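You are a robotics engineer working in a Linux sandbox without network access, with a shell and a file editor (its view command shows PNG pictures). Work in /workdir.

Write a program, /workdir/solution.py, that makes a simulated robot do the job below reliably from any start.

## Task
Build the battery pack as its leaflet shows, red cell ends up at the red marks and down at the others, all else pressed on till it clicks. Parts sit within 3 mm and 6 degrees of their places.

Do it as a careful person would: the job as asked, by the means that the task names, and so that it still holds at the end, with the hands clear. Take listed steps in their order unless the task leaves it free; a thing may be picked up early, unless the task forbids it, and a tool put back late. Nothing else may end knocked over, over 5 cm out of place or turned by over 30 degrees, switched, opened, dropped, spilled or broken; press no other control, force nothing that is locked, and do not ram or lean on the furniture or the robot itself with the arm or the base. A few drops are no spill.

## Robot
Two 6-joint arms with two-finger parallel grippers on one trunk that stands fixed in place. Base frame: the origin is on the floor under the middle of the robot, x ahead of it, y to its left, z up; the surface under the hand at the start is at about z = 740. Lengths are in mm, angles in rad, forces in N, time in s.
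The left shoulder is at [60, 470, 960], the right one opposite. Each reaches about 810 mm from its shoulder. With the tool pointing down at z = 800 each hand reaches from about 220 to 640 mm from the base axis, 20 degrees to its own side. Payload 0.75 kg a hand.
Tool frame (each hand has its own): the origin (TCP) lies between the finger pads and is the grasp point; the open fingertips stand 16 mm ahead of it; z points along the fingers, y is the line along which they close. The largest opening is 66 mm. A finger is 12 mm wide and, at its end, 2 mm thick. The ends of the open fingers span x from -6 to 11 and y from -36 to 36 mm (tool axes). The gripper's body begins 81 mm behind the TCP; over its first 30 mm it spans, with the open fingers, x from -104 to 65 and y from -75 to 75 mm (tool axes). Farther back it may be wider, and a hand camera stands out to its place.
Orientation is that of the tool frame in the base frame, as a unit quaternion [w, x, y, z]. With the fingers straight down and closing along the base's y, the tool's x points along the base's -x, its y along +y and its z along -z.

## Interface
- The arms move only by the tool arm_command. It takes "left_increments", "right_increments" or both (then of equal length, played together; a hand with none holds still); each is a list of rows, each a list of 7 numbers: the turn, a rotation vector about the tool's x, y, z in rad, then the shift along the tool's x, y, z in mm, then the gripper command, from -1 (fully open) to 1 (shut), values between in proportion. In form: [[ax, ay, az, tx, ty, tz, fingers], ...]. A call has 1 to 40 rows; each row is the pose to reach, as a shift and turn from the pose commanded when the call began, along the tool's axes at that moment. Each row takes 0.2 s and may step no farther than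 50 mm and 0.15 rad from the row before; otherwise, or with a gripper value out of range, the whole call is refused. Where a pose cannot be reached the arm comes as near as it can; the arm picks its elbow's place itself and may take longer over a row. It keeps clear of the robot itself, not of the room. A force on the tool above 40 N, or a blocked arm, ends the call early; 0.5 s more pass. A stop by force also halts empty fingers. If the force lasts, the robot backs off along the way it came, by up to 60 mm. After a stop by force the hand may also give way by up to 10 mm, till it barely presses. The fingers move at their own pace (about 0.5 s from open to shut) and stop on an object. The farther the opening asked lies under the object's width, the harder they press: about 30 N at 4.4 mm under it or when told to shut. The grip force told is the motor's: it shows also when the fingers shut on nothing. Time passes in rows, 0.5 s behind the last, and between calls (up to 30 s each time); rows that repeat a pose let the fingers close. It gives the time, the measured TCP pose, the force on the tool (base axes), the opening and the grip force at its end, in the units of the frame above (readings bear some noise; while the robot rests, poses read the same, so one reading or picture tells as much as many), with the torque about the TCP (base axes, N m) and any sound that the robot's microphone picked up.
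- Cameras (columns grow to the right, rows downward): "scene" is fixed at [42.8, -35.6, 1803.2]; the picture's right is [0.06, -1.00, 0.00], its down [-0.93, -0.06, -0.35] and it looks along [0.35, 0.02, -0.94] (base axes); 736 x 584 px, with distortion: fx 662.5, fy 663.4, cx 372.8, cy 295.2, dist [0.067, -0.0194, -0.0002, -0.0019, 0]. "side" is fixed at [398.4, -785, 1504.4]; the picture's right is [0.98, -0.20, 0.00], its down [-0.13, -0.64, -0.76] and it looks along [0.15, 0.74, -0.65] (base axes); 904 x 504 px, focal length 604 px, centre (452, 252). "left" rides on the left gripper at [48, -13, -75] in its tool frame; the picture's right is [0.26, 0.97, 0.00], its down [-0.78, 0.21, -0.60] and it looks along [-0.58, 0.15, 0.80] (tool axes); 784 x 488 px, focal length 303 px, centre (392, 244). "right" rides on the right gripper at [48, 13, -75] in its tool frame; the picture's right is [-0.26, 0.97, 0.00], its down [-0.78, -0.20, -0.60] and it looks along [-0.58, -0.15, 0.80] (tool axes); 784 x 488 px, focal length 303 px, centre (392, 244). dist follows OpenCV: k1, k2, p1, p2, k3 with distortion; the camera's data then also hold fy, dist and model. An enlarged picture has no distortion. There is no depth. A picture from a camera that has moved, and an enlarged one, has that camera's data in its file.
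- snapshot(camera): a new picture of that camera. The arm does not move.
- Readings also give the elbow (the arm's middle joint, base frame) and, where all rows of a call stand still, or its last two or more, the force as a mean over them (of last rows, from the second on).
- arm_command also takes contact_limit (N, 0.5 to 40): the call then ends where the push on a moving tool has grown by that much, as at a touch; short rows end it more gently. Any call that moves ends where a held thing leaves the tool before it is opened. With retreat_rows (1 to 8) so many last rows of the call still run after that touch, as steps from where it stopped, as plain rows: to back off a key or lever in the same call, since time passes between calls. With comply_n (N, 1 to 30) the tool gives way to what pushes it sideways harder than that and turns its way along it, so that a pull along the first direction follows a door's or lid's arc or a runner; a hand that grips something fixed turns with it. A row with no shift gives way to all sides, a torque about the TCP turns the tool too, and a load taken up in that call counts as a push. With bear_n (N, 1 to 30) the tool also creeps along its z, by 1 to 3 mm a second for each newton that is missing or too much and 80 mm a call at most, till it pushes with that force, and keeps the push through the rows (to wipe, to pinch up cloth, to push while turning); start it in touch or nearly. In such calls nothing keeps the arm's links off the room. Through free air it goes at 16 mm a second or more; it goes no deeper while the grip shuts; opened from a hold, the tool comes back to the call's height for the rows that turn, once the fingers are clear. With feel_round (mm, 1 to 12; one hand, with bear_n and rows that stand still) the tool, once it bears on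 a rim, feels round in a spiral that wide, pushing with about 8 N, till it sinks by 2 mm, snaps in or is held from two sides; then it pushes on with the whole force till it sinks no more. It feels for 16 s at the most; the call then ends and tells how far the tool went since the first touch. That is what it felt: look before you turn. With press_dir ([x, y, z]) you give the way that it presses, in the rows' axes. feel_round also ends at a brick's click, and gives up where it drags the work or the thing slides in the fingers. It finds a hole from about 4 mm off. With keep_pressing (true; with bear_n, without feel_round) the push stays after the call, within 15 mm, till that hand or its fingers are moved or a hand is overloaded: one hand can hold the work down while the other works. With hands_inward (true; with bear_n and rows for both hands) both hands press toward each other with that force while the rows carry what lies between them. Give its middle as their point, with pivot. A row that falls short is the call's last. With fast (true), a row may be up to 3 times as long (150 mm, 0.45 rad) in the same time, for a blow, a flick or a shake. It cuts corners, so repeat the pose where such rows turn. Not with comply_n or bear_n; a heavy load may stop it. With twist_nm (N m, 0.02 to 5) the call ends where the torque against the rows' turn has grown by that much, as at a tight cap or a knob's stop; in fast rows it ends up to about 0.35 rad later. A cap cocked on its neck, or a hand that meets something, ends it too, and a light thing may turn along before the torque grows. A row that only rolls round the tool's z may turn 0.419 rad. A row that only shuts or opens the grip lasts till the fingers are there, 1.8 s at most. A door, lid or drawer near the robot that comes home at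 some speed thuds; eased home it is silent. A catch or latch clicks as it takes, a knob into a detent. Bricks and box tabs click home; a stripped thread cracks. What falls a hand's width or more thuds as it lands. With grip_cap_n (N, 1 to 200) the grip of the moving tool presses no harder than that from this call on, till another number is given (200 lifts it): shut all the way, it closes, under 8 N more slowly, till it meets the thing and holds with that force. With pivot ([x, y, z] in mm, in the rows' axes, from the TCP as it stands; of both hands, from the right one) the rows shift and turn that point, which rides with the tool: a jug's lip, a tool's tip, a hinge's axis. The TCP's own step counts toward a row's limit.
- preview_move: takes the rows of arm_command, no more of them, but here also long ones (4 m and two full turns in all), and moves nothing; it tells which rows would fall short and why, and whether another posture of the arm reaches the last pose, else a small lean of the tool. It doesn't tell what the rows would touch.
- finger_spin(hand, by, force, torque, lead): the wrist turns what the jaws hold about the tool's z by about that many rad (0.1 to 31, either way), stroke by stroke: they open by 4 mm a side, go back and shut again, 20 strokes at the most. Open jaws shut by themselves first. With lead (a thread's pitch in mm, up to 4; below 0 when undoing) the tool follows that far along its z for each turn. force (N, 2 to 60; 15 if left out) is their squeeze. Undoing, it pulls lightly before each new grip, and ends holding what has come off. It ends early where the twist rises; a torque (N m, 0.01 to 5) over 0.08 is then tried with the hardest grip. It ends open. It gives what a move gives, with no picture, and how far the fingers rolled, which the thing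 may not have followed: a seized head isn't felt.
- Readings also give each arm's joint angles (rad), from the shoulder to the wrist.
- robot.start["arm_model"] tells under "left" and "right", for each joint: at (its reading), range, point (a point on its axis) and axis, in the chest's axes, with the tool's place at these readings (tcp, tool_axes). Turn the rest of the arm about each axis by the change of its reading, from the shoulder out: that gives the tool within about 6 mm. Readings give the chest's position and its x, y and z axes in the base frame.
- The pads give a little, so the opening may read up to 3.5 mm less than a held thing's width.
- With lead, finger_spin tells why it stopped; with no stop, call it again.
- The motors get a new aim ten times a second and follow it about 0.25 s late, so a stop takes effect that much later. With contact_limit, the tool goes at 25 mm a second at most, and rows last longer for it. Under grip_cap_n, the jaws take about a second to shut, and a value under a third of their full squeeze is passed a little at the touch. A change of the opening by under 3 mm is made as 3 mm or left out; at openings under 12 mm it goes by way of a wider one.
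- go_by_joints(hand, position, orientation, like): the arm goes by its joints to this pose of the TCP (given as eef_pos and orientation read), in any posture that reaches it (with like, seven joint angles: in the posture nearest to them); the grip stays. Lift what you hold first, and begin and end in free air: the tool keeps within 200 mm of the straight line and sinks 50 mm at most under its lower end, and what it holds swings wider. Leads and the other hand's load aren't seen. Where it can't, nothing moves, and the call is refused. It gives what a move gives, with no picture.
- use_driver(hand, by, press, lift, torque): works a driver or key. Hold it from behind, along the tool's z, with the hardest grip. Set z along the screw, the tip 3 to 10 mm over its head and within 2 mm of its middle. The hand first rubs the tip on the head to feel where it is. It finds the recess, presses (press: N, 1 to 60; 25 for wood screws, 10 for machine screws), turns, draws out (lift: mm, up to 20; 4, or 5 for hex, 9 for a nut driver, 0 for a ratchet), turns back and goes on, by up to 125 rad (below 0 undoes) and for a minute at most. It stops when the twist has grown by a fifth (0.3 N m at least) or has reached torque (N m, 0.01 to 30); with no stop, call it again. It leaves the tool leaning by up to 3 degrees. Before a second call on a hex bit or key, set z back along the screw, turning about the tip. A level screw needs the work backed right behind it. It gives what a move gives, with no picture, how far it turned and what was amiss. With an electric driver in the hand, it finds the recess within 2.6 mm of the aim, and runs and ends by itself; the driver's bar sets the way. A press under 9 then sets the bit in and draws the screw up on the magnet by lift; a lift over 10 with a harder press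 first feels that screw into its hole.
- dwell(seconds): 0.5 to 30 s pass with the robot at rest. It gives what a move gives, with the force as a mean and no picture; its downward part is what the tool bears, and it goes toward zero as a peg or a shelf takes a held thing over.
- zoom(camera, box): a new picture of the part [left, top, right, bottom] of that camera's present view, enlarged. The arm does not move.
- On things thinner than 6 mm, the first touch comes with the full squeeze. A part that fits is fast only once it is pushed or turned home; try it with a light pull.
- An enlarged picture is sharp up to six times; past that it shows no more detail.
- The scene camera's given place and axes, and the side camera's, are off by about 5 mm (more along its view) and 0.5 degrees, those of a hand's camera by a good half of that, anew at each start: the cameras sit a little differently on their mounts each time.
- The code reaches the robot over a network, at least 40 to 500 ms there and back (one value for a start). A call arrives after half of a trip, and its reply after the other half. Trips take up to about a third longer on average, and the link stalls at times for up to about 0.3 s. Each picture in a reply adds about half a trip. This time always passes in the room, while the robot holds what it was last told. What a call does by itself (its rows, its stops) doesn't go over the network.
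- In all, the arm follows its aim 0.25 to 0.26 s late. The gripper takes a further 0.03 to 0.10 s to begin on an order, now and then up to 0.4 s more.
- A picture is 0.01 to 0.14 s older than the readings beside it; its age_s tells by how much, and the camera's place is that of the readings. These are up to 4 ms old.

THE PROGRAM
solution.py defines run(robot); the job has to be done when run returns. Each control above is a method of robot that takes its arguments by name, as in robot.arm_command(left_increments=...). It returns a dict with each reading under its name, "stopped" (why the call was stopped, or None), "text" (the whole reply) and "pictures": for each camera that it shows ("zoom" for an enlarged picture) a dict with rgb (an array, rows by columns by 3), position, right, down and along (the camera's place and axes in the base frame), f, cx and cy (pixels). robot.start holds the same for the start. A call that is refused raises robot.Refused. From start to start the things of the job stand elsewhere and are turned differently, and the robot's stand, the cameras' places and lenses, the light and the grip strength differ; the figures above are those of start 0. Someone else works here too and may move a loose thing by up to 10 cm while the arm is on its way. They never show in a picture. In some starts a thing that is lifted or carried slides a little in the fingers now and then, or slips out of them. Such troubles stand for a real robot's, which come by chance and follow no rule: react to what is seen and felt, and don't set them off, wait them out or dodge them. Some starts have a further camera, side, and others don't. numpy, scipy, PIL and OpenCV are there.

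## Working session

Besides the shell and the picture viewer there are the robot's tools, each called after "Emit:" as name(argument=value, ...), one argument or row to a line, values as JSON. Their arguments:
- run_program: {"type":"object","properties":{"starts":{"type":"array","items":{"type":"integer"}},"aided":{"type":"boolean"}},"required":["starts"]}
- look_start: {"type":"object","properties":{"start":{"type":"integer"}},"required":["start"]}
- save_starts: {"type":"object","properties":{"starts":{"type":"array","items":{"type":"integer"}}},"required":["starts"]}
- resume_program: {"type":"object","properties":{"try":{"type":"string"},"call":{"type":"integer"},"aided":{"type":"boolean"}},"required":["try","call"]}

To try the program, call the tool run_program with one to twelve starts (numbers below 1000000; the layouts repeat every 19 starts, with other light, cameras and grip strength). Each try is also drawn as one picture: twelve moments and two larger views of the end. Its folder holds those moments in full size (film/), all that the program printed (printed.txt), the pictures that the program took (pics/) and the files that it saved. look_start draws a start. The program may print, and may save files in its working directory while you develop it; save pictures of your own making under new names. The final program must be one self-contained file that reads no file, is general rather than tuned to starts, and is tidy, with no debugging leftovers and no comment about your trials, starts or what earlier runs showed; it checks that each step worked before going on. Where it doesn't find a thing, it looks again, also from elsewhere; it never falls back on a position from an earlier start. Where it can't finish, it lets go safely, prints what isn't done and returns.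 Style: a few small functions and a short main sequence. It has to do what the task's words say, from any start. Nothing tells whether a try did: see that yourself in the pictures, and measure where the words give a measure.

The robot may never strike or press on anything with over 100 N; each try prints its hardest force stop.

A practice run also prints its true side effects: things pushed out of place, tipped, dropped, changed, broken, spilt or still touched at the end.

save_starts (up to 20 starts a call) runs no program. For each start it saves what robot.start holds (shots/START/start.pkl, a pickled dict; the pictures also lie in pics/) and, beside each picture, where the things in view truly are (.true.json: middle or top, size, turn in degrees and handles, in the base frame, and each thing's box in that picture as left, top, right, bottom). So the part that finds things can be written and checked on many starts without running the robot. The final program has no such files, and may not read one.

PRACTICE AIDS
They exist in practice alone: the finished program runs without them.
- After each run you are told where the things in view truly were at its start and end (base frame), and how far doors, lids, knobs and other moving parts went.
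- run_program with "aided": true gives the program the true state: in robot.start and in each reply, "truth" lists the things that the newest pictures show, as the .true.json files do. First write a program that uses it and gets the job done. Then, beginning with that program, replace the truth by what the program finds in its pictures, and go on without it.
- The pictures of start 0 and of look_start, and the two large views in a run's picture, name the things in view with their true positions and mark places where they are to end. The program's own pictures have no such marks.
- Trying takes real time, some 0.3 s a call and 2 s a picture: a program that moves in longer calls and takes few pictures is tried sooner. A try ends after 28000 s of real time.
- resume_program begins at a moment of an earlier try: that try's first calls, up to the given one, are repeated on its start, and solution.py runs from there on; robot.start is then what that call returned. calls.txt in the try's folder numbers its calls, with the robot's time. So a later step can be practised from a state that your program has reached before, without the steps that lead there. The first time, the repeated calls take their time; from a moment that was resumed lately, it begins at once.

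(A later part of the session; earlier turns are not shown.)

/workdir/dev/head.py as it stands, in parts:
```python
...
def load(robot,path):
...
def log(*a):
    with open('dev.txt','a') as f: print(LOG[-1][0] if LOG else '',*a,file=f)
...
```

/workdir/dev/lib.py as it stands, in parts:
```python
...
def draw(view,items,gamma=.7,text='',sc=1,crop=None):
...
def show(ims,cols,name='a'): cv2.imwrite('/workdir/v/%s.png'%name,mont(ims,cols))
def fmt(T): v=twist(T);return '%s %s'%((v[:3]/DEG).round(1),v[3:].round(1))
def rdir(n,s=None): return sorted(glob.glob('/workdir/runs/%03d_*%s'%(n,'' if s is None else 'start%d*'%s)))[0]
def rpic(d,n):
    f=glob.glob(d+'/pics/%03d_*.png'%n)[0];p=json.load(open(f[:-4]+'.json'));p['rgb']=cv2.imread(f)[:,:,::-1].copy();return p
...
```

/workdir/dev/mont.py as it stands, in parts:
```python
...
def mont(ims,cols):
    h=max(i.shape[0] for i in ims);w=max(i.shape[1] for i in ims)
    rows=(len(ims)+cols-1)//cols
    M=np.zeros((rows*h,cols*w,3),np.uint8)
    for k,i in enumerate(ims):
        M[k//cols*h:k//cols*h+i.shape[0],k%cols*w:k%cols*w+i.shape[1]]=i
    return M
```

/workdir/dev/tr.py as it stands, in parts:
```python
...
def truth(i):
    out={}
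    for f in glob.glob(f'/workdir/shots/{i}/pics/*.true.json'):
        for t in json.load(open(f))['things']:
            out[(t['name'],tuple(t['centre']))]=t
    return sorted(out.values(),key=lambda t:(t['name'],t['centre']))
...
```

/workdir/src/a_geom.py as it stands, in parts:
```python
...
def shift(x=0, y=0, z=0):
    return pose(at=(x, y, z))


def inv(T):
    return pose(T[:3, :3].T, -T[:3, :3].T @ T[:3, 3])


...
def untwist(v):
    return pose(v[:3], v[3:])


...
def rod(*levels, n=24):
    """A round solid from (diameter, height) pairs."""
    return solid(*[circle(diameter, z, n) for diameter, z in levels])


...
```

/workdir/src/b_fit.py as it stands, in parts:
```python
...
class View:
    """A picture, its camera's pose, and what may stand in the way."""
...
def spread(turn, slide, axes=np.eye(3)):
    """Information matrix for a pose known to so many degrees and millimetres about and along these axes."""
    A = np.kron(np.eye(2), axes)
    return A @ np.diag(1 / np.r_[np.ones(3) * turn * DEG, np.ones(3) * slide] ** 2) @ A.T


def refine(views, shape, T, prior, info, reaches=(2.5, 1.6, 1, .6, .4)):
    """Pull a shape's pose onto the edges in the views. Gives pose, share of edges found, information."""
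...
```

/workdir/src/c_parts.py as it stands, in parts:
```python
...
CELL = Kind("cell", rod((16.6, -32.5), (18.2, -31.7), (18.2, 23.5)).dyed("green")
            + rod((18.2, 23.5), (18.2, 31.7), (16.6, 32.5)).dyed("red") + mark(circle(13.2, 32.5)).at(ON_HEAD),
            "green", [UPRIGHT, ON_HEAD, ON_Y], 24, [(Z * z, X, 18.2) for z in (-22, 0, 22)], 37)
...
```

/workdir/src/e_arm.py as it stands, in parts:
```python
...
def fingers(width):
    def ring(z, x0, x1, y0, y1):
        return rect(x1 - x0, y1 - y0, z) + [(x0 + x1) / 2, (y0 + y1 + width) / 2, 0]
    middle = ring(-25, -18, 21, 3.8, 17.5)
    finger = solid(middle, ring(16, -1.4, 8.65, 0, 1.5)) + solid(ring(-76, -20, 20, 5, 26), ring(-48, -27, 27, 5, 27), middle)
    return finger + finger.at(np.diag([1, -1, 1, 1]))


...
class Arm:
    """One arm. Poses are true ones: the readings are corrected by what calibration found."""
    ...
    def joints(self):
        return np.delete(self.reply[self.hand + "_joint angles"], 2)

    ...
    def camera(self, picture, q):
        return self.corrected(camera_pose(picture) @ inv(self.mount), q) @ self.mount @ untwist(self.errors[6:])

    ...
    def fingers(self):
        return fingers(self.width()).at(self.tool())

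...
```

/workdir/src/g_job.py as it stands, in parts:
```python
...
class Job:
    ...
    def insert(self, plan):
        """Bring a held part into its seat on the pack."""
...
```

```bash
cd /workdir && cat src/f_plan.py src/g_job.py
```

```text
# ---------------------------------------------------------------- choosing grips

PLAY = 4  # how far each open finger stands off the part
NEVER = -np.inf


def raised(T, height):
    T = np.array(T)
    T[..., 2, 3] += height
    return T


@functools.cache
def finger_points(width):
    shut, wide = fingers(width), fingers(min(width + 2 * PLAY, 66))
    points = np.vstack([shut.edges[::2, :3], wide.edges[::2, :3]])
    return np.vstack([points[points[:, 2] > 8], points[points[:, 2] <= 8][::3], wide.corners()])


def overhead(tools, kind, grips, ceiling):
    """The tool poses, raised till hand and part are clear of everything on the table."""
    parts = tools @ np.linalg.inv(grips)
    lowest = np.minimum((BODY @ tools[..., 2, :3, None])[..., 0].min(-1) + tools[..., 2, 3],
                        (kind.corners @ parts[..., 2, :3, None])[..., 0].min(-1) + parts[..., 2, 3])
    return raised(tools, (ceiling - lowest).clip(20))


class Options:
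    """Poses of a part at one end of a move, with a score for each arm, pose and grip.

    Gaps tell how far over a pose the fingers have to stay.
    """

    def __init__(self, kind, poses, scores, gaps):
        self.kind, self.poses, self.scores, self.gaps = kind, poses, scores, gaps

    def best(self):
        """The best score for each arm and grip."""
        return self.scores.max(1)

    def joined(self, other, count):
        """For each of so many places, the best score of a move between it and the other end."""
        return (self.scores + other.best()[:, None]).max((0, 2)).reshape(count, -1).max(1)


class Room:
    """What is in the way of a hand, as height maps with narrow and wide margins."""

    def __init__(self, arms, heights):
        self.arms, self.heights = arms, heights
        self.ceiling = heights[GRID[..., 0] < 630].max() + 22
        self.narrow, self.fair, self.wide = (grown(heights, r) for r in (1, 3, 8))

    def rate(self, kind, places, wanted=True, slack=0):
        """The options for holding a part at any of these places."""
        poses = (np.reshape(places, (-1, 1, 4, 4)) @ kind.turns).reshape(-1, 4, 4)
        tools = poses[:, None] @ kind.grips
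        scores, gaps = np.full((len(self.arms),) + tools.shape[:2], NEVER), np.zeros(tools.shape[:2])
        usable = wanted & (tools[..., 2, 2] < -.2) & (abs(tools[..., 2, 1]) < (.14 if kind is CELL else .6))
        for width in np.unique(kind.widths):
            index = np.argwhere(usable & (kind.widths == width))
            T = tools[tuple(index.T)]
            above = overhead(T, kind, kind.grips[index[:, 1]], self.ceiling)
            ease = np.array([np.minimum(arm.ease(T), arm.ease(above) + .15)
                             - 9 * (abs(arm.inverse(T)[0] - arm.inverse(above)[0]).max(-1) > 1.2) for arm in self.arms])
            keep = ease.max(0) > 0
            index, T, ease, points = index[keep], T[keep], ease[:, keep], finger_points(width)
            gap = (1 - np.minimum(clearance(T, points, self.narrow), clearance(T, BODY, self.fair) - 4)).clip(0)
            keep = gap <= slack
            index, T, ease, gap = index[keep], raised(T[keep], gap[keep]), ease[:, keep], gap[keep]
            score = (1.5 * np.sqrt(ease.clip(0)) - gap / 15 - .5 * T[:, 2, 2] - 3 * T[:, 2, 1] ** 2 + kind.merits[index[:, 1]]
                     + clearance(T, points, self.fair).clip(-6, 3) / 8 + clearance(T, BODY, self.wide).clip(-10, 25) / 35)
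            scores[(slice(None), *index.T)] = np.where(ease > 0, score, NEVER)
            gaps[tuple(index.T)] = gap
        return Options(kind, poses, scores, gaps)

    def ways_to_take(self, thing):
        """The options for taking a part up somehow, kept to the best few hundred grips."""
        for kind in (thing.kind, thing.kind.askew(thing.T)):
            scores = self.rate(kind, thing.T).best().max(0)
            if scores.max() > 2.2:
                break
        best = np.argsort(-scores)[:300]
        return self.rate(kind.held_by(kind.grips[best], kind.widths[best], kind.merits[best]), thing.T)

    def free_places(self, kind, barred):
        """For each way that a part may lie, the roomiest places on the mat: to the right, in the middle and to the left."""
        distance = 2 * cv2.distanceTransform(np.uint8((self.heights == MAT) & ~barred), cv2.DIST_L2, 5)
        spots, places = GRID[::6, ::6][distance[::6, ::6] > 10], []
        low, high = kind.corners.min(0), kind.corners.max(0)
        for turn in (turn for rest in kind.stable for turn in yaws(kind, rest, 30)):
            poses = np.array([kind.lying(turn, 0, 0, MAT)] * len(spots))
            poses[:, :2, 3] += spots
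            room = clearance(np.diag([1, 1, 0, 1]) @ poses, lattice(*zip(low, high)), -distance)
            for y in (-200, -30, 140):
                fit = (room > 10) & (abs(spots[:, 1] - y) < 90)
                if fit.any():
                    places.append(poses[fit][(room.clip(0, 45) - abs(spots[:, 0] - 410) / 8)[fit].argmax()])
        return places


class Plan:
    """An arm and its grip for one move, and the part's pose at both ends as that grip takes it."""

    def __init__(self, arms, thing, here, there, final=True):
        total = here.best() + there.best()
        a, g = np.unravel_index(total.argmax(), total.shape)
        i, j = here.scores[a, :, g].argmax(), there.scores[a, :, g].argmax()
        self.thing, self.final, self.score, self.arm = thing, final, total[a, g], arms[a]
        self.grip, self.width = here.kind.grips[g], here.kind.widths[g]
        self.start, self.end, self.gap = here.poses[i], there.poses[j], there.gaps[j, g]


def relay(thing, room, barred, there=None):
    """A move that lays a part down on a free place, where it can be taken up in a way that suits the options there."""
    here, places = room.ways_to_take(thing), np.array(room.free_places(thing.kind, barred) or [thing.T])
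    inward, onward = (room.rate(end.kind, places, end.best().max(0) > NEVER).joined(end, len(places))
                      for end in (here, there or here))
    onward = onward.clip(0)
    best = (inward + onward + 2 * np.minimum(inward, onward)).argmax()
    plan = Plan(room.arms, thing, here, room.rate(here.kind, places[best]), False)
    plan.score = min(inward[best], onward[best]) - 2
    return plan
# ---------------------------------------------------------------- the job

STEPS = ([(CELL, shift(x, y, 39.5)) for x, y in HOLES if x % 42 == 0]
         + [(CELL, shift(x, y, 39.5) @ ON_HEAD) for x, y in HOLES if x % 42]
         + [(BOARD, shift(z=72.5)), (FUSE, shift(-34, 0, 84.7)), (BLOCK, shift(0, 0, 84.7)), (GAUGE, shift(34, 0, 84.7)),
            (LID, shift(z=44)), (BUTTON, shift(-54, 0, 104)), (BUTTON, shift(54, 0, 104))])
HIGH_GROUND = np.full(GRID.shape[:2], MAT + 85, np.float32)


def level(T):
    return pose(Z * twist(T)[2], (*T[:2, 3], MAT))


def shapes(things):
    return sum((thing.shape() for thing in things), NOTHING)


class Job:
    def __init__(self, robot):
        self.robot, self.arms = robot, [Arm(robot, "left"), Arm(robot, "right")]
        self.built, self.loose = [], []

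    def things(self, *without):
        return [thing for thing in [self.holder] + self.built + self.loose if thing not in without]

    def heights(self, *without):
        return with_shape(self.survey.fixed, shapes(self.things(*without)))

    def other(self, arm):
        return self.arms[arm is self.arms[0]]

    def get_ready(self):
        for arm in self.arms:
            arm.travel(arm.home, HIGH_GROUND)
        survey = Survey(panorama(self.robot), np.eye(4))
        self.holder, = survey.find(HOLDER, 1, [])
        seen = level(self.holder.T)
        calibrate(self.arms, self.holder, np.maximum(survey.fixed, HIGH_GROUND))
        self.correction, self.site = self.holder.T @ inv(seen), self.holder.T
        self.take_stock()

    def take_stock(self):
        self.survey, self.loose = Survey(panorama(self.robot), self.correction), []
        for kind in (LID, BOARD, CELL, BLOCK, FUSE, GAUGE, BUTTON):
            missing = sum(step[0] is kind for step in STEPS) - sum(thing.kind is kind for thing in self.built)
            self.loose += self.survey.find(kind, missing, [self.holder] + self.built + self.loose)

    def room(self, *without):
        return Room(self.arms, self.heights(*without))

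    def barred(self, *things):
        """Where nothing is to be laid down: round the holder's own place, behind it, and near these things."""
        along, across, _ = np.moveaxis(apply(inv(self.site), np.dstack([GRID, GRID[..., 0] * 0])), -1, 0)
        barred = (abs(along) < 105) & (across > -50)
        for thing in things:
            barred |= norm(GRID - thing.middle()[:2], axis=2) < 150
        return barred

    def plan(self, things, goal):
        """The best move that brings one of these parts to the goal, or nearer to it."""
        kind = things[0].kind
        there = self.room(*things[:kind is HOLDER]).rate(kind, goal, slack=kind.lead * .55)
        plans = [Plan(self.arms, thing, self.room(thing).rate(kind, thing.T, there.best().max(0) > NEVER), there)
                 for thing in things]
        for thing in things:
            if max(plan.score for plan in plans) < 3:
                plans.append(relay(thing, self.room(thing), self.barred(), there))
        return max(plans, key=lambda plan: plan.score)

    def blockers(self, thing):
        """The things that have to go before a part can be taken."""
        def ease(*without):
            return self.room(thing, *without).ways_to_take(thing).scores.max()
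        near = [other for other in [self.holder] * (not self.built) + self.loose
                if other is not thing and norm(other.middle() - thing.middle()) < 220]
        enough = min(ease(*near) - .4, 1.2)
        for other in list(near):
            if ease(*(t for t in near if t is not other)) >= enough:
                near.remove(other)
        return near

    def cut_off(self):
        """The parts that the grown pack would bar the way to."""
        later = Room(self.arms, with_shape(self.survey.fixed, box(130, 54, 0, 108).at(self.site)))
        bare = Room(self.arms, self.survey.fixed)
        return [thing for thing in self.loose if norm(thing.middle() - self.holder.middle()) < 200
                and later.ways_to_take(thing).scores.max() < min(1.2, bare.ways_to_take(thing).scores.max() - .4)]

    # ---- looking

    def locate(self, thing, view):
        """Find a resting part in a hand camera's view."""
        kind, middle = thing.kind, thing.middle()
        view.screen += shapes(self.things(thing))
        fits = [(quality + .04, T) for T, quality in match_resting([view], kind, [thing.T], 12, 3)]
        for rest in kind.rests * (len(kind.turns) == 2):
            guesses = [kind.lying(turn, *middle[:2], heights_at(self.survey.ground, middle)) for turn in yaws(kind, rest)]
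            fits += [(quality, T) for T, quality in match_resting([view], kind, guesses, 15, 3)]
        quality, T = max(fits, key=lambda fit: fit[0])
        if quality < .45:
            raise Setback(f"the {kind.name} is not where it was")
        thing.T = kind.nearest_turn(T, thing.T)
        return quality

    def pack(self):
        """The holder with all that is clicked onto it, in the holder's frame."""
        return shapes([self.holder] + [t for t in self.built if t.kind is not CELL]).at(inv(self.holder.T))

    def move_pack(self, T):
        move = T @ inv(self.holder.T)
        for thing in [self.holder] + self.built:
            thing.T = move @ thing.T

    def view_pack(self, arm, thing):
        """Both hands' views of a part at the pack, each lined up with the pack, whose place they correct."""
        radius = thing.kind.size.max() / 2 + 45
        views = [a.look(thing.middle() - Z * 15, radius) for a in (arm, self.other(arm))]
        hands, pack = arm.fingers() + self.other(arm).fingers() + shapes(self.loose_but(thing)), self.pack()
        for view in views:
            view.screen = hands + thing.shape() + shapes(t for t in self.built if t.kind is CELL)
        flat = spread(np.array([.3, .3, 3]), np.array([4, 4, .5]))
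        guesses = [self.holder.T] + [G for _, G in sweep(views[1], pack, [self.holder.T @ pose(Z * a * DEG) for a in (-4, -2, 0, 2, 4)], 12, 2)]
        T, quality, _ = max((refine(views, pack, G, level(G), flat) for G in guesses), key=lambda fit: fit[1])
        if quality < .4:
            raise Setback("the holder is not where it was")
        self.move_pack(level(T))
        for view in views:
            correction = self.holder.T @ inv(refine([view], pack, T, T, spread(.3, .6), (1, .6, .4))[0])
            view.T, view.screen = correction @ view.T, hands + shapes([self.holder] + self.built)
        return views

    def loose_but(self, thing):
        return [other for other in self.loose if other is not thing]

    def find_grip(self, views, thing, grip):
        """How a part sits in the hand that took the first view."""
        tool, shape = views[0].tool, thing.kind.shape
        T, held = tool @ inv(grip), spread(np.array([3, 10, 3]), np.array([4, 1.5, 4]), tool[:3, :3])
        tip = apply(tool, TIP)
        slid = [pose(tool[:3, 1] * a * DEG, tip) @ pose(at=-tip) @ T for a in range(-30, 31, 6)]
        guesses = [T] + [G for _, G in sweep(views[0], shape, slid, 12, 3)]
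        thing.T, quality, _ = max((refine(views, shape, G, T, held) for G in guesses), key=lambda fit: fit[1])
        self.quality = quality
        return inv(thing.T) @ tool

    # ---- handling

    def take(self, choose):
        """Go to a part, look at it from near by and lift it. Gives the plan that it was taken by."""
        plan = choose()
        for _ in range(4):
            if plan.score == NEVER:
                raise Setback(f"the {plan.thing.kind.name} is out of reach")
            arm, thing, heights = plan.arm, plan.thing, self.heights()
            before, ceiling = thing.T, self.room().ceiling
            self.other(arm).travel(self.other(arm).home, heights)
            arm.travel(overhead(plan.start @ plan.grip @ shift(z=-50), thing.kind, plan.grip, ceiling - 30), heights)
            view = arm.look(thing.middle(), norm(thing.kind.size) / 2 + 25)
            self.locate(thing, view)
            change = between(before, thing.T, thing.kind.middle)
            if norm(change[:3]) < 6 * DEG and norm(change[3:]) < 3:
                break
            plan = choose()
        else:
            raise Setback(f"the {thing.kind.name} is not seen clearly")
        grip = inv(before) @ plan.start @ plan.grip
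        arm.opening = min(plan.width + 2 * PLAY, 66)
        arm.move(overhead(thing.T @ grip, thing.kind, plan.grip, ceiling - 30))
        arm.move(raised(thing.T @ grip, 40), 15)
        arm.settle(raised(thing.T @ grip, 30), tolerance=1.5)
        near = arm.look(thing.middle(), norm(thing.kind.size) / 2 + 12)
        near.screen += shapes(self.things(thing))
        thing.T, self.quality, _ = refine([view, near], thing.kind.shape, thing.T, thing.T, spread(3, 3))
        arm.settle(raised(thing.T @ grip, 30), tolerance=1)
        arm.lower(raised(thing.T @ grip, 6), step=8)
        arm.lower(thing.T @ grip)
        arm.set_fingers(0)
        plan.grip = inv(plan.start) @ before @ inv(thing.T) @ arm.tool()
        arm.load = thing.kind.shape.at(inv(plan.grip))
        arm.rise(overhead(arm.tool(), thing.kind, plan.grip, ceiling)[2, 3] - arm.tool()[2, 3])
        return plan

    def let_go(self, plan):
        arm = plan.arm
        arm.set_fingers(plan.width + 2 * PLAY)
        arm.load = NOTHING
        arm.rise(45)

    def insert(self, plan):
        """Bring a held part into its seat on the pack."""
        arm, thing, kind, grip = plan.arm, plan.thing, plan.thing.kind, plan.grip
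        seat, watcher, room = inv(self.holder.T) @ plan.end, self.other(arm), self.room(thing)
        arm.travel(overhead(plan.end @ grip, kind, grip, room.ceiling), room.heights)
        spot = plan.end[:3, 3]
        watcher.travel(watcher.facing(spot, np.arctan2(*(spot - watcher.shoulder)[1::-1]), 25 * DEG, 0, 320), room.heights)
        for height in (kind.lead + 5, plan.gap):
            thing.T = arm.tool() @ inv(grip)
            grip = self.find_grip(self.view_pack(arm, thing), thing, grip)
            goal = self.holder.T @ seat
            nose = apply(inv(grip) @ inv(goal), [*goal[:2, 3], apply(goal, kind.corners)[:, 2].min()])
            arm.settle(raised(goal @ grip, -arm.miss(goal @ grip, nose)[5]), nose)
            left = arm.lower(raised(goal @ grip, height), nose, 3 if height < 9 else 6) + height
        if kind is not CELL:
            arm.press(nose, 32)
        self.let_go(plan)
        thing.T = goal
        views = self.view_pack(arm, thing)
        goal = self.holder.T @ seat
        thing.T, self.quality, _ = refine(views, kind.shape, goal, goal, spread(3, 3))
        print("off", fmt(inv(goal) @ thing.T), self.quality)
        thing.T = goal
        self.loose.remove(thing)
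        self.built.append(thing)
```

```bash
cd /workdir && cat dev/head.py mk.sh dev/x12.py dev/x7.py dev/lib.py dev/p1.py dev/p7.py dev/t3.sh; ls runs/015_start1; cat runs/015_start1/dev.txt | head -80
```

```text
# ================= dev
import pickle, time, copy
LOG=[]
class Spy:
    def __init__(s,r,n=0): s.r=r;s.start=r.start;s.Refused=r.Refused;s.n=n;s.m=0
    def __getattr__(s,name):
        def f(**k):
            s.m+=1
            try: r=getattr(s.r,name)(**k)
            except s.Refused as e: LOG.append((s.n,'refused '+name,k,dict(text=str(e)),s.m));raise
            s.n+=1;LOG.append((s.n,name,k,{a:b for a,b in r.items() if a!='pictures'},s.m));return r
        return f
np.set_printoptions(suppress=True,linewidth=200,precision=1)
def fmt(T): v=twist(T);return '%s %s'%((v[:3]/DEG).round(1),v[3:].round(1))
KINDS={k.name:k for k in(HOLDER,LID,BOARD,CELL,BLOCK,FUSE,GAUGE,BUTTON)}
def save(job):
    pk=lambda ts:[(t.kind.name,t.T) for t in ts]
    d=dict(n=job.robot.n,arms=[{k:v for k,v in a.__dict__.items() if k in('errors','opening','aim','mount','lens')} for a in job.arms],holder=job.holder.T,built=pk(job.built),loose=pk(job.loose),
       correction=job.correction,site=job.site,survey={k:getattr(job.survey,k) for k in('ground','fixed','table')})
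    pickle.dump(d,open('state%d.pkl'%d['n'],'wb'))
def load(robot,path):
    import types
    d=pickle.load(open(path,'rb'));robot.n=d['n'];job=Job.__new__(Job);job.robot=robot;job.arms=[]
    st=pickle.load(open('/workdir/shots/0/start.pkl','rb'))
    for h,a in zip(('left','right'),d['arms']):
        arm=Arm(types.SimpleNamespace(start=st),h);arm.robot=robot;arm.__dict__.update(a);job.arms.append(arm)
    r=robot.start if 'left_width' in robot.start else robot.r.dwell(seconds=.5)
    if r is not robot.start: robot.n+=1
    for a in job.arms: a.reply=r
    up=lambda ts:[Thing(KINDS[n],T) for n,T in ts]
    job.holder=Thing(HOLDER,d['holder']);job.built=up(d['built']);job.loose=up(d['loose']);job.correction=d['correction'];job.site=d.get('site',d['holder']);job.survey=types.SimpleNamespace(**d['survey'])
    return job
def run(robot):
    robot=Spy(robot)
    try: dev_main(robot)
    finally: pickle.dump(LOG,open('log.pkl','wb'))
VIEWS=[];JOB=[None];VERB=[1]
def draw(view,items,text='',sc=1):
    im=(255*(view.rgb[:,:,::-1]/255)**.7).astype(np.uint8).copy()
    for k,(shape,T) in enumerate(items):
        _,uv,n,l=view.edges(shape,T);t=n@[[0,-1],[1,0]]*l[:,None]*.2
        for a,b in zip(uv-t,uv+t): cv2.line(im,tuple((a*16).astype(int)),tuple((b*16).astype(int)),[(255,0,255),(0,255,0),(255,255,0)][k%3],1,cv2.LINE_AA,4)
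    cv2.putText(im,text,(5,18),0,.6,(0,0,255),2);return im
def log(*a):
    with open('dev.txt','a') as f: print(LOG[-1][0] if LOG else '',*a,file=f)
def wrap(cls,name,after):
    f=getattr(cls,name)
    def g(*a,**k):
        n0=len(LOG)
        try: r=f(*a,**k)
        except Setback as e: log(name,'SETBACK',e);raise
        after(r,len(LOG)-n0,*a,**k);return r
    setattr(cls,name,g)
def shot(views,items,tag):
    for v in views: cv2.imwrite('o%03d.jpg'%v.m,draw(v,items,'%d %s'%(v.m,tag)))
def _look(r,n,arm,*a): r.m=LOG[-1][4];VIEWS.append(r);del VIEWS[:-4]
wrap(Arm,'look',_look)
wrap(Arm,'settle',lambda r,n,arm,T,point=TIP,**k:log(' settle',n,arm.miss(T,point)[:3]/DEG,arm.miss(T,point)[3:]))
wrap(Arm,'lower',lambda r,n,arm,T,point=TIP,*a,**k:log(' lower',n,arm.miss(T,point)[:3]/DEG,arm.miss(T,point)[3:],arm.reply[arm.hand+'_ft_force']))
wrap(Arm,'press',lambda r,n,arm,*a,**k:log(' press',n,r,[(l[3][arm.hand+'_eef_pos'],l[3][arm.hand+'_ft_force']) for l in LOG[-n:]]))
wrap(Arm,'set_fingers',lambda r,n,arm,o:log(' fingers',o,arm.width()))
def _locate(r,n,job,thing,view): log('locate',thing.kind.name,'q%.2f'%r,thing.middle());shot([view],[(thing.kind.shape,thing.T)],'locate')
wrap(Job,'locate',_locate)
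def _grip(r,n,job,views,thing,grip):
    log('grip q%.2f'%job.quality,'moved',fmt(r@inv(grip)),'holder',job.holder.T[:2,3],'%.1f'%(twist(job.holder.T)[2]/DEG),[v.m for v in views])
    for v in views:
        s=v.screen;a=draw(v,[(thing.kind.shape,thing.T)],'%d grip'%v.m);v.screen=thing.shape()+job.arms[0].fingers()+job.arms[1].fingers()+shapes(t for t in job.built if t.kind is CELL)
        b=draw(v,[(NOTHING,np.eye(4)),(job.pack(),job.holder.T)][1:]*2);v.screen=s;cv2.imwrite('o%03d.jpg'%v.m,np.where(b[...,1:2].astype(int)-b[...,:1]>a[...,1:2].astype(int)-a[...,:1]+20,b,a))
wrap(Job,'find_grip',_grip)
cd /workdir; cat src/*.py dev/head.py dev/$1.py > solution.py; python -m py_compile solution.py
def dev_main(robot):
    job=load(robot,'/workdir/runs/010_start1/state73.pkl')
    for kind,seat in STEPS[:2]:
        plan=job.take(lambda:job.plan([t for t in job.loose if t.kind is kind and t.T[2,2]*seat[2,2]>-.5],job.holder.T@seat))
        job.insert(plan);save(job)
def dev_main(robot):
    job=Job(robot);job.get_ready();save(job)
    print(robot.n,fmt(job.holder.T),[(t.kind.name[:2],*t.middle().round().astype(int).tolist()) for t in job.loose])
import sys,glob,json,pickle,time
sys.path.insert(0,'/workdir/dev')
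from mont import mont
for _f in sorted(glob.glob('/workdir/src/*.py')): exec(compile(open(_f).read(),_f,'exec'))
np.set_printoptions(suppress=True,linewidth=200,precision=2)
def rundir(n): return sorted(glob.glob('/workdir/runs/%03d_*'%n))[0]
def pic(run,n):
    f=glob.glob(rundir(run)+'/pics/%03d_*.png'%n)[0];p=json.load(open(f[:-4]+'.json'));p['rgb']=cv2.imread(f)[:,:,::-1].copy();return p
def draw(view,items,gamma=.7,text='',sc=1,crop=None):
    im=(255*(view.rgb[:,:,::-1]/255)**gamma).astype(np.uint8).copy()
    if sc!=1: im=cv2.resize(im,None,fx=sc,fy=sc,interpolation=cv2.INTER_CUBIC if sc>1 else cv2.INTER_AREA)
    for k,(shape,T) in enumerate(items):
        _,uv,n,l=view.edges(shape,T);t=n@[[0,-1],[1,0]]*l[:,None]*.25
        for a,b in zip(uv-t,uv+t): cv2.line(im,tuple((((a+.5)*sc-.5)*16).astype(int)),tuple((((b+.5)*sc-.5)*16).astype(int)),[(255,0,255),(0,255,0),(255,255,0),(0,0,255)][k%4],1,cv2.LINE_AA,4)
    if crop is not None:
        u,v=(view.project(crop[0])*sc).astype(int);r=crop[1];im=np.pad(im,((r,r),(r,r),(0,0)));u=np.clip(u,0,im.shape[1]-2*r);v=np.clip(v,0,im.shape[0]-2*r);im=im[v:v+2*r,u:u+2*r].copy()
    cv2.putText(im,text,(5,18),0,.55,(0,0,255),2)
    return im
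def show(ims,cols,name='a'): cv2.imwrite('/workdir/v/%s.png'%name,mont(ims,cols))
def fmt(T): v=twist(T);return '%s %s'%((v[:3]/DEG).round(1),v[3:].round(1))
def rdir(n,s=None): return sorted(glob.glob('/workdir/runs/%03d_*%s'%(n,'' if s is None else 'start%d*'%s)))[0]
def rpic(d,n):
    f=glob.glob(d+'/pics/%03d_*.png'%n)[0];p=json.load(open(f[:-4]+'.json'));p['rgb']=cv2.imread(f)[:,:,::-1].copy();return p
KINDS={k.name:k for k in(HOLDER,LID,BOARD,CELL,BLOCK,FUSE,GAUGE,BUTTON)}
from sv import *
from tr import truth
import types
def fake_arms():
    st=pickle.load(open('/workdir/shots/0/start.pkl','rb'));r=types.SimpleNamespace(start=st)
    return [Arm(r,h) for h in('left','right')]
def world(s):
    things=[Thing(KINDS[n],T) for n,T in pickle.load(open('/workdir/dev/things%d.pkl'%s,'rb'))]
    b=[t for t in truth(s%19) if 'board' in t['name']][0]['centre']
    H=pose(Z*-np.pi/2,(512,b[1]+190,751));C=H@inv(level(things[0].T))
    for t in things: t.T=C@t.T
    job=Job.__new__(Job);job.arms=fake_arms();job.holder=Thing(HOLDER,H);job.loose=things[1:];job.built=[];job.survey=Survey(stitch(tiles(s)),C)
    return job
def desc(T): return 'lean%.0f head%.0f cam%s tiltY%.0f'%(np.degrees(np.arccos(-T[2,2])),np.degrees(np.arctan2(T[1,2],T[0,2])),'up' if T[2,0]>.2 else 'dn' if T[2,0]<-.2 else 'side',np.degrees(np.arcsin(T[2,1])))
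if __name__=='__main__':
  for s in map(int,sys.argv[2:]):
    job=world(s);line='%d:'%(s%19);t0=time.time()
    for kind,seat in STEPS:
      for k in range(4):
        p=job.rescue()
        if not p: break
        line+=' [%s %s%.1f]'%(p.thing.kind.name[:2],p.arm.hand[0].upper(),p.score);p.thing.T=p.end
      line+=' '+(kind.name[:2] if kind is not CELL else '')
      for k in range(3):
        goal=job.holder.T@seat
        p=job.plan([t for t in job.loose if t.kind is kind and (kind is not CELL or t.T[2,2]*seat[2,2]>-.5)],goal);t=p.thing
        if sys.argv[1]=='v' and kind is not CELL: print(kind.name,p.arm.hand,'%.1f'%p.score,t.middle().round(),'w',p.width,'gap %.0f'%p.gap,desc(p.start@p.grip),'->',desc(p.end@p.grip),apply(p.grip,TIP).round(1),p.end[:3,3].round())
        line+='%s%.1f'%(p.arm.hand[0].upper(),p.score)
        if p.final or p.score==NEVER: break
        t.T=p.end
      job.loose.remove(t);job.built.append(Thing(kind,goal))
    print(line,'(%.0fs)'%(time.time()-t0))
from p1 import *
for s in map(int,sys.argv[1:]):
    job=world(s);job.site=job.holder.T;line='%d:'%(s%19);t0=time.time()
    def do(p):
        global line
        line+=' %s%s%.1f'%(p.thing.kind.name[:2],p.arm.hand[0].upper(),p.score)+('' if p.final else '(%d,%d)'%tuple(p.end[:2,3]));p.thing.T=p.end
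    cut=job.cut_off()
    while cut:
        t=min(cut,key=lambda t:len(job.blockers(t)));line+=' [%s(%d,%d):'%(t.kind.name[:2],*t.middle()[:2])
        for b in job.blockers(t)[::-1]:
            if b not in cut: do(relay(b,job.room(b),job.barred(*cut)))
        goal=next(job.site@seat for kind,seat in STEPS if kind is t.kind)
        do(relay(t,job.room(t),job.barred(*[c for c in cut if c is not t]),Room(job.arms,job.survey.fixed).rate(t.kind,goal)));cut.remove(t);line+=']'
    if norm(job.holder.T-job.site)>1: do(job.plan([job.holder],job.site))
    for kind,seat in STEPS:
      for k in range(3):
        goal=job.holder.T@seat
        p=job.plan([t for t in job.loose if t.kind is kind and (kind is not CELL or t.T[2,2]*seat[2,2]>-.5)],goal);t=p.thing
        if p.score<3 or not p.final: do(p)
        if p.final or p.score==NEVER: break
      job.loose.remove(t);job.built.append(Thing(kind,goal))
    print(line,'(%.0fs)'%(time.time()-t0))
export OMP_NUM_THREADS=1 OPENBLAS_NUM_THREADS=1; python t3.py $(seq 19 28) > o1 & python t3.py $(seq 29 37) > o2; wait; cat o1 o2; python -c "
import cv2,numpy as np
cv2.imwrite('/workdir/v/a.png',np.vstack([cv2.imread('/workdir/v/a19.png'),cv2.imread('/workdir/v/a29.png')]))"
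calls.txt
dev.txt
film
film.png
log.pkl
o003.jpg
o005.jpg
o007.jpg
o009.jpg
pics
printed.txt
solution.py
76 locate cell q0.73 [452.6  17.6 786. ]
78 locate cell q0.71 [456.3  17.  785.5]
80 locate cell q0.72 [453.1  16.4 785.3]
82 locate cell q0.68 [454.8  13.8 786. ]
```

```bash
cd /workdir && cat dev/mont.py dev/tr.py; cat > dev/o.py <<'E'
import sys,cv2,glob
sys.path.insert(0,'/workdir/dev')
from mont import mont
d=sorted(glob.glob('/workdir/runs/%03d_*'%int(sys.argv[1].split(':')[0])+('start%s*'%sys.argv[1].split(':')[1] if ':' in sys.argv[1] else '')))[0]
cols=int(sys.argv[2]);sc=float(sys.argv[3]);ims=[]
for n in sys.argv[4:]:
    f=glob.glob(d+'/o%03d.jpg'%int(n)) or glob.glob(d+'/pics/%03d_*.png'%int(n))
    ims.append(cv2.resize(cv2.imread(f[0]),None,fx=sc,fy=sc,interpolation=cv2.INTER_AREA))
cv2.imwrite('/workdir/v/a.png',mont(ims,cols))
E
python dev/o.py 15 2 1 3 5 7 9; cat runs/015_start1/calls.txt | tail -12
```

```text
import sys,pickle,numpy as np,cv2
def mont(ims,cols):
    h=max(i.shape[0] for i in ims);w=max(i.shape[1] for i in ims)
    rows=(len(ims)+cols-1)//cols
    M=np.zeros((rows*h,cols*w,3),np.uint8)
    for k,i in enumerate(ims):
        M[k//cols*h:k//cols*h+i.shape[0],k%cols*w:k%cols*w+i.shape[1]]=i
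    return M
import json,glob
def truth(i):
    out={}
    for f in glob.glob(f'/workdir/shots/{i}/pics/*.true.json'):
        for t in json.load(open(f))['things']:
            out[(t['name'],tuple(t['centre']))]=t
    return sorted(out.values(),key=lambda t:(t['name'],t['centre']))
if __name__=='__main__':
  for i in range(19):
    T=truth(i)
    print('==',i)
    print(' cells',' '.join('(%d,%d,t%d%s)'%(t['centre'][0],t['centre'][1],t['tilt'],(' yaw%d'%t['yaw'] if t['tilt']==90 else '')) for t in T if 'cell' in t['name']))
    print(' ',' | '.join('%s %s y%d t%d'%(t['name'].split()[-1],[int(c) for c in t['centre']],t['yaw'],t['tilt']) for t in T if 'battery cell' != t['name']))
71 76.2 s zoom
72 76.4 s zoom
73 77.4 s zoom
74 78.7 s go_by_joints
75 81.0 s go_by_joints
76 81.1 s zoom
77 83.5 s go_by_joints
78 83.6 s zoom
79 86.0 s go_by_joints
80 86.1 s zoom
81 88.5 s go_by_joints
82 88.7 s zoom
```

View /workdir/v/a.png

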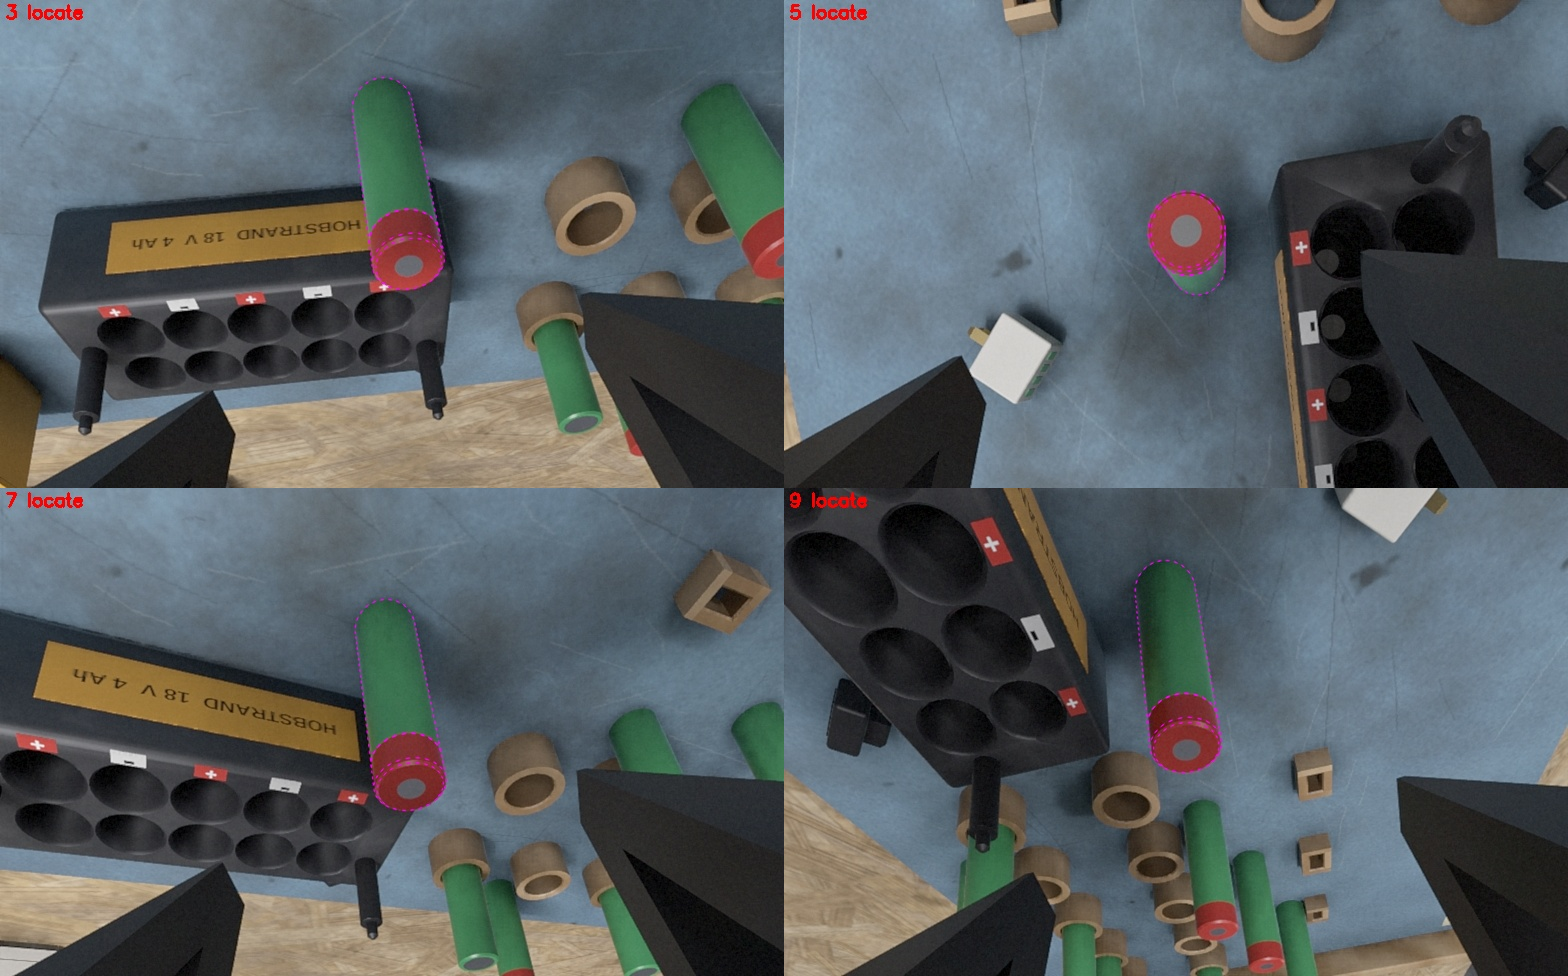

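```bash
cd /workdir && cat dev/par.py; cat dev/opt3.py; python - <<'E'
import sys;sys.path.insert(0,'/workdir/dev')
from lib import *
from tr import truth
for t in truth(1): print(t['name'],t['centre'],t.get('size'),t.get('yaw'),t.get('tilt'))
E
```

```text
from lib import *
from scipy.optimize import least_squares
import lib
P0=dict(
holder=dict(L=130,W=54,H=40,r=2.5,px=21,py=21,d=19.5,my=23.5,mw=8,mh=5,mz=.2,lw=84,lh=20,lz=22,ly=27.3,ax=-57,ay=10,bx=57,by=-4,pd=8,ph=70,nd=4,nh=74,nt=76.5,nd2=1.5),
board=dict(L=122,W=44,t=1.6,h=12,ax=-57,ay=10,bx=57,by=-4,d=4.6,s=21,sd=21,x0=-33,x2=33,g0=4.4,g1=6,g2=4,w0=3,w1=4,w2=4,l0=7.5,l1=8,l2=6),
lid=dict(L=130,W=54,H=57,x1=0,w1=30,d1=33,x2=33,w2=20,d2=27,xs=53,ws=8,ds=14,rl=84,rw=4,ry=20,rh=60,vw=56,v0=10,v1=19),
fuse=dict(w=19,d=10,h=13,r=.8,g=4.4,bw=1.6,bd=5,l=8),
gauge=dict(w=16,d=24,h=20,r=.8,g=4,bw=2,bd=4,l=8),
block=dict(w=26,d=30,h=21,r=1.2,sp=7,sw=2,sl=24),
button=dict(w=14,d=22,h=9,r=1.2,bw=6,bd=12,l=8,c=1,cl=2),
cell=dict(d=18.2,h=65,c=.8,red=9,d0=14,d1=7))
FRONT=pose(X*np.pi/2)
def blade(p): return solid(rect(p['bw']*.4,p['bd']*.55,-p['l']),rect(p['bw'],p['bd'],-p['l']+2),rect(p['bw'],p['bd'],0))
def build(n,p):
    g=type('P',(),p)
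    if n=='holder':
        post=rod((g.pd,g.H),(g.pd,g.ph))+rod((g.nd,g.ph),(g.nd,g.nh),(g.nd2,g.nt),n=12)
        return box(g.L,g.W,0,g.H,g.r)+row(mark(circle(g.d,g.H)),*[(i*g.px,j*g.py) for i in range(-2,3) for j in(-.5,.5)])+row(mark(rect(g.mw,g.mh,g.H+g.mz)),*[(i*g.px,-g.my) for i in range(-2,3)])+mark(rect(g.lw,g.lh,g.ly)).at(shift(z=g.lz)@FRONT)+row(post,(g.ax,g.ay),(g.bx,g.by))
    if n=='board':
        s=box(g.L,g.W,0,g.t)+row(mark(circle(g.d,g.t,12)),(g.ax,g.ay),(g.bx,g.by))
        for x,a,w,l in((g.x0,g.g0,g.w0,g.l0),(0,g.g1,g.w1,g.l1),(g.x2,g.g2,g.w2,g.l2)): s+=(box(g.s,g.sd,g.t,g.h)+row(mark(rect(w,l,g.h)),(-a,),(a,))).at(shift(x))
        return s
    if n=='lid':
        return box(g.L,g.W,0,g.H)+row(mark(rect(g.w1,g.d1,g.H)),(g.x1,))+row(mark(rect(g.w2,g.d2,g.H)),(g.x2,))+row(mark(rect(g.ws,g.ds,g.H)),(g.xs,),(-g.xs,))+row(box(g.rl,g.rw,g.H,g.rh),(0,g.ry),(0,-g.ry))
    if n in('fuse','gauge'): return box(g.w,g.d,0,g.h,g.r)+row(blade(p),(g.g,),(-g.g,))
    if n=='block': return box(g.w,g.d,0,g.h,g.r)+row(mark(rect(g.sw,g.sl,g.h)),(-g.sp,),(0,),(g.sp,))
    if n=='button': return box(g.w,g.d,0,g.h,g.r)+solid(rect(g.bw-2*g.c,g.bd-2*g.c,-g.l),rect(g.bw,g.bd,-g.l+g.cl),rect(g.bw,g.bd,0))
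    if n=='cell': return rod((g.d-2*g.c,-g.h/2),(g.d,g.c-g.h/2),(g.d,g.h/2-g.c),(g.d-2*g.c,g.h/2))+mark(circle(g.d1,g.h/2))
def place(x,y,z,yaw,lie=None):
    T=pose(Z*yaw*DEG,(x,y,z));return T if lie is None else T@pose(lie*np.pi/2)
W0=dict(holder=place(514,-28,751,-90),board=place(466,-220,761,-90),lid=place(467,-336,751,4),block=place(313,50,759,7))
VIEWS=dict(holder=[(4,n) for n in(105,112,119,126,133,140,147)]+[(5,n) for n in (94,100,106)]+[(2,11)],
 board=[(4,n) for n in(18,25,33,40,47,55,62)],lid=[(4,n) for n in(70,77,84,91,98)],
 block=[(4,154),(4,161),(5,76),(5,82),(5,88)],button=[(4,154),(4,161),(5,76),(5,82),(5,88)],fuse=[(5,9),(5,15),(4,140),(4,105)],gauge=[(5,n) for n in(22,34,40,46)])
def locate(v,shape,Ts,rad=40):
    c=sweep(v,shape,Ts,rad,6)
    r=[refine([v],shape,T,T,spread(6,20),(4,3,2.5,2,1.6,1,.6,.4)) for _,T in c]
    return max(r,key=lambda x:x[1])
if __name__=='__main__':
    st={}
    for n in ('holder','board','lid'):
        s=build(n,P0[n]);ims=[]
        for r,k in VIEWS[n]:
            v=View(pic(r,k));T,q,_=locate(v,s,[W0[n]@pose(Z*a*DEG) for a in(-4,-2,0,2,4)]);st[n,r,k]=T
            print(n,k,fmt(T),round(q,2));ims.append(draw(v,[(s,T)],text=str(k),sc=.6))
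        show(ims,4,n)
    pickle.dump(st,open('dev/st.pkl','wb'))
from opt import *
def lie(x,y,z,axis,cz): return [place(x,y,z,a)@pose(axis*np.pi/2)@shift(z=-cz) for a in range(0,360,6)]
G=dict(fuse=lie(605,-8,756,X,2.5),gauge=lie(618,199,759,Y,6),button=lie(327,94,758,Y,.5),block=[place(313,50,759,7+a) for a in(-4,0,4)])
P0['lid'].update(H=60,rh=63.5,rl=80,rw=3.5)
ims=[]
for n,fixed in(('fuse',['w']),('gauge',['d']),('block',['d']),('button',['d'])):
    items=[dict(view=View(pic(r,k)),arg=0,key=(n,r,k)) for r,k in VIEWS[n]]
    s=frozen(lambda:build(n,P0[n]),True);poses={}
    for it in items:
        T,q,_=locate(it['view'],s,G[n],30);poses[it['key']]=T;print(n,it['key'],fmt(T),round(q,2))
    items=[it for it in items if it['key'] not in [('gauge',5,22)]]
    p,poses=optimise(lambda p,a:build(n,p),P0[n],fixed,(items,poses),reaches=(2,2,1.5,1.5,1,1,.7,.5,.4),psig=1,step=.4)
    s=frozen(lambda:build(n,p),True)
    ims+=[draw(it['view'],[(s,poses[it['key']])],gamma=.55,crop=(poses[it['key']][:3,3],150)) for it in items]
show(ims,6)
battery cell [433.0, 239.0, 783.0] [18.0, 18.0, 65.0] -55.0 0
battery cell [452.0, 174.0, 783.0] [18.0, 18.0, 65.0] 129.0 0
battery cell [459.0, 17.0, 783.0] [18.0, 18.0, 65.0] 123.0 0
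battery cell [469.0, 125.0, 783.0] [18.0, 18.0, 65.0] -57.0 0
battery cell [496.0, 282.0, 783.0] [18.0, 18.0, 65.0] -90.0 180
battery cell [556.0, 90.0, 783.0] [18.0, 18.0, 65.0] -90.0 180
battery cell [556.0, 186.0, 783.0] [18.0, 18.0, 65.0] -90.0 180
battery cell [556.0, 234.0, 783.0] [18.0, 18.0, 65.0] -90.0 0
battery cell [556.0, 282.0, 783.0] [18.0, 18.0, 65.0] -90.0 180
battery cell [587.0, 132.0, 783.0] [18.0, 18.0, 65.0] -63.0 0
battery lid [561.0, -220.0, 781.0] [130.0, 54.0, 60.0] -90.0 0
blade fuse [280.0, 21.0, 745.0] [19.0, 10.0, 21.0] 42.0 90
charge gauge [391.0, -2.0, 759.0] [16.0, 24.0, 28.0] 105.0 90
protection board [466.0, -220.0, 767.0] [122.0, 44.0, 12.0] -90.0 0
release button [572.0, 31.0, 758.0] [14.0, 22.0, 17.0] 132.0 90
terminal block [381.0, -144.0, 765.0] [26.0, 30.0, 29.0] 108.0 0
```

```bash
cd /workdir && cat >> dev/lib.py <<'E'
import types
def runviews(d,state):
    """calibrated hand views of a run: {picture number: View}"""
    L=pickle.load(open(d+'/log.pkl','rb'));S=pickle.load(open(state,'rb'));st=pickle.load(open('/workdir/shots/0/start.pkl','rb'));arms={}
    for h,a in zip(('left','right'),S['arms']):
        arm=Arm(types.SimpleNamespace(start=st),h);arm.__dict__.update(a);arms[h]=arm
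    out={}
    for n,name,k,r,m in L:
        if 'left_width' in r:
            for a in arms.values(): a.reply=r
        if name=='zoom' and k['camera'] in arms:
            a=arms[k['camera']];p=rpic(d,m);v=View(p,a.camera(p,a.joints()),a.fingers());v.tool=v.T@inv(a.mount@untwist(a.errors[6:]));v.hand=a.hand;v.m=m;out[m]=v
    return out
E
cat > dev/c1.py <<'E'
from lib import *
V=runviews(rdir(15),'/workdir/runs/010_start1/state73.pkl');vs=list(V.values())
T0=shift(455,17,783.5)
for d in (18,18.2,18.4,18.6):
  for h in (65,65.5,66):
    s=rod((d-1.6,-h/2),(d,.8-h/2),(d,h/2-9))+rod((d,h/2-9),(d,h/2-.8),(d-1.6,h/2))
    T,q,_=refine(vs,s,T0,T0,spread(3,5))
    each=[refine([v],s,T,T,spread(.3,5))[0][:3,3]-T[:3,3] for v in vs]
    print(d,h,fmt(T),'%.2f'%q,np.round([(e@v.T[:3,:3]) for e,v in zip(each,vs)],1).tolist())
T,q,_=refine(vs,CELL.shape,T0,T0,spread(3,5))
show([draw(v,[(CELL.shape,T)],sc=2,crop=(T[:3,3],260)) for v in vs],4)
E
cd dev && python c1.py
```

```text
Traceback (most recent call last):
  File "/workdir/dev/c1.py", line 2, in <module>
    V=runviews(rdir(15),'/workdir/runs/010_start1/state73.pkl');vs=list(V.values())
  File "/workdir/dev/lib.py", line 36, in runviews
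    a=arms[k['camera']];p=rpic(d,m);v=View(p,a.camera(p,a.joints()),a.fingers());v.tool=v.T@inv(a.mount@untwist(a.errors[6:]));v.hand=a.hand;v.m=m;out[m]=v
                          ~~~~^^^^^
  File "/workdir/dev/lib.py", line 23, in rpic
    f=glob.glob(d+'/pics/%03d_*.png'%n)[0];p=json.load(open(f[:-4]+'.json'));p['rgb']=cv2.imread(f)[:,:,::-1].copy();return p
      ~~~~~~~~~~~~~~~~~~~~~~~~~~~~~~~~~^^^
IndexError: list index out of range
```

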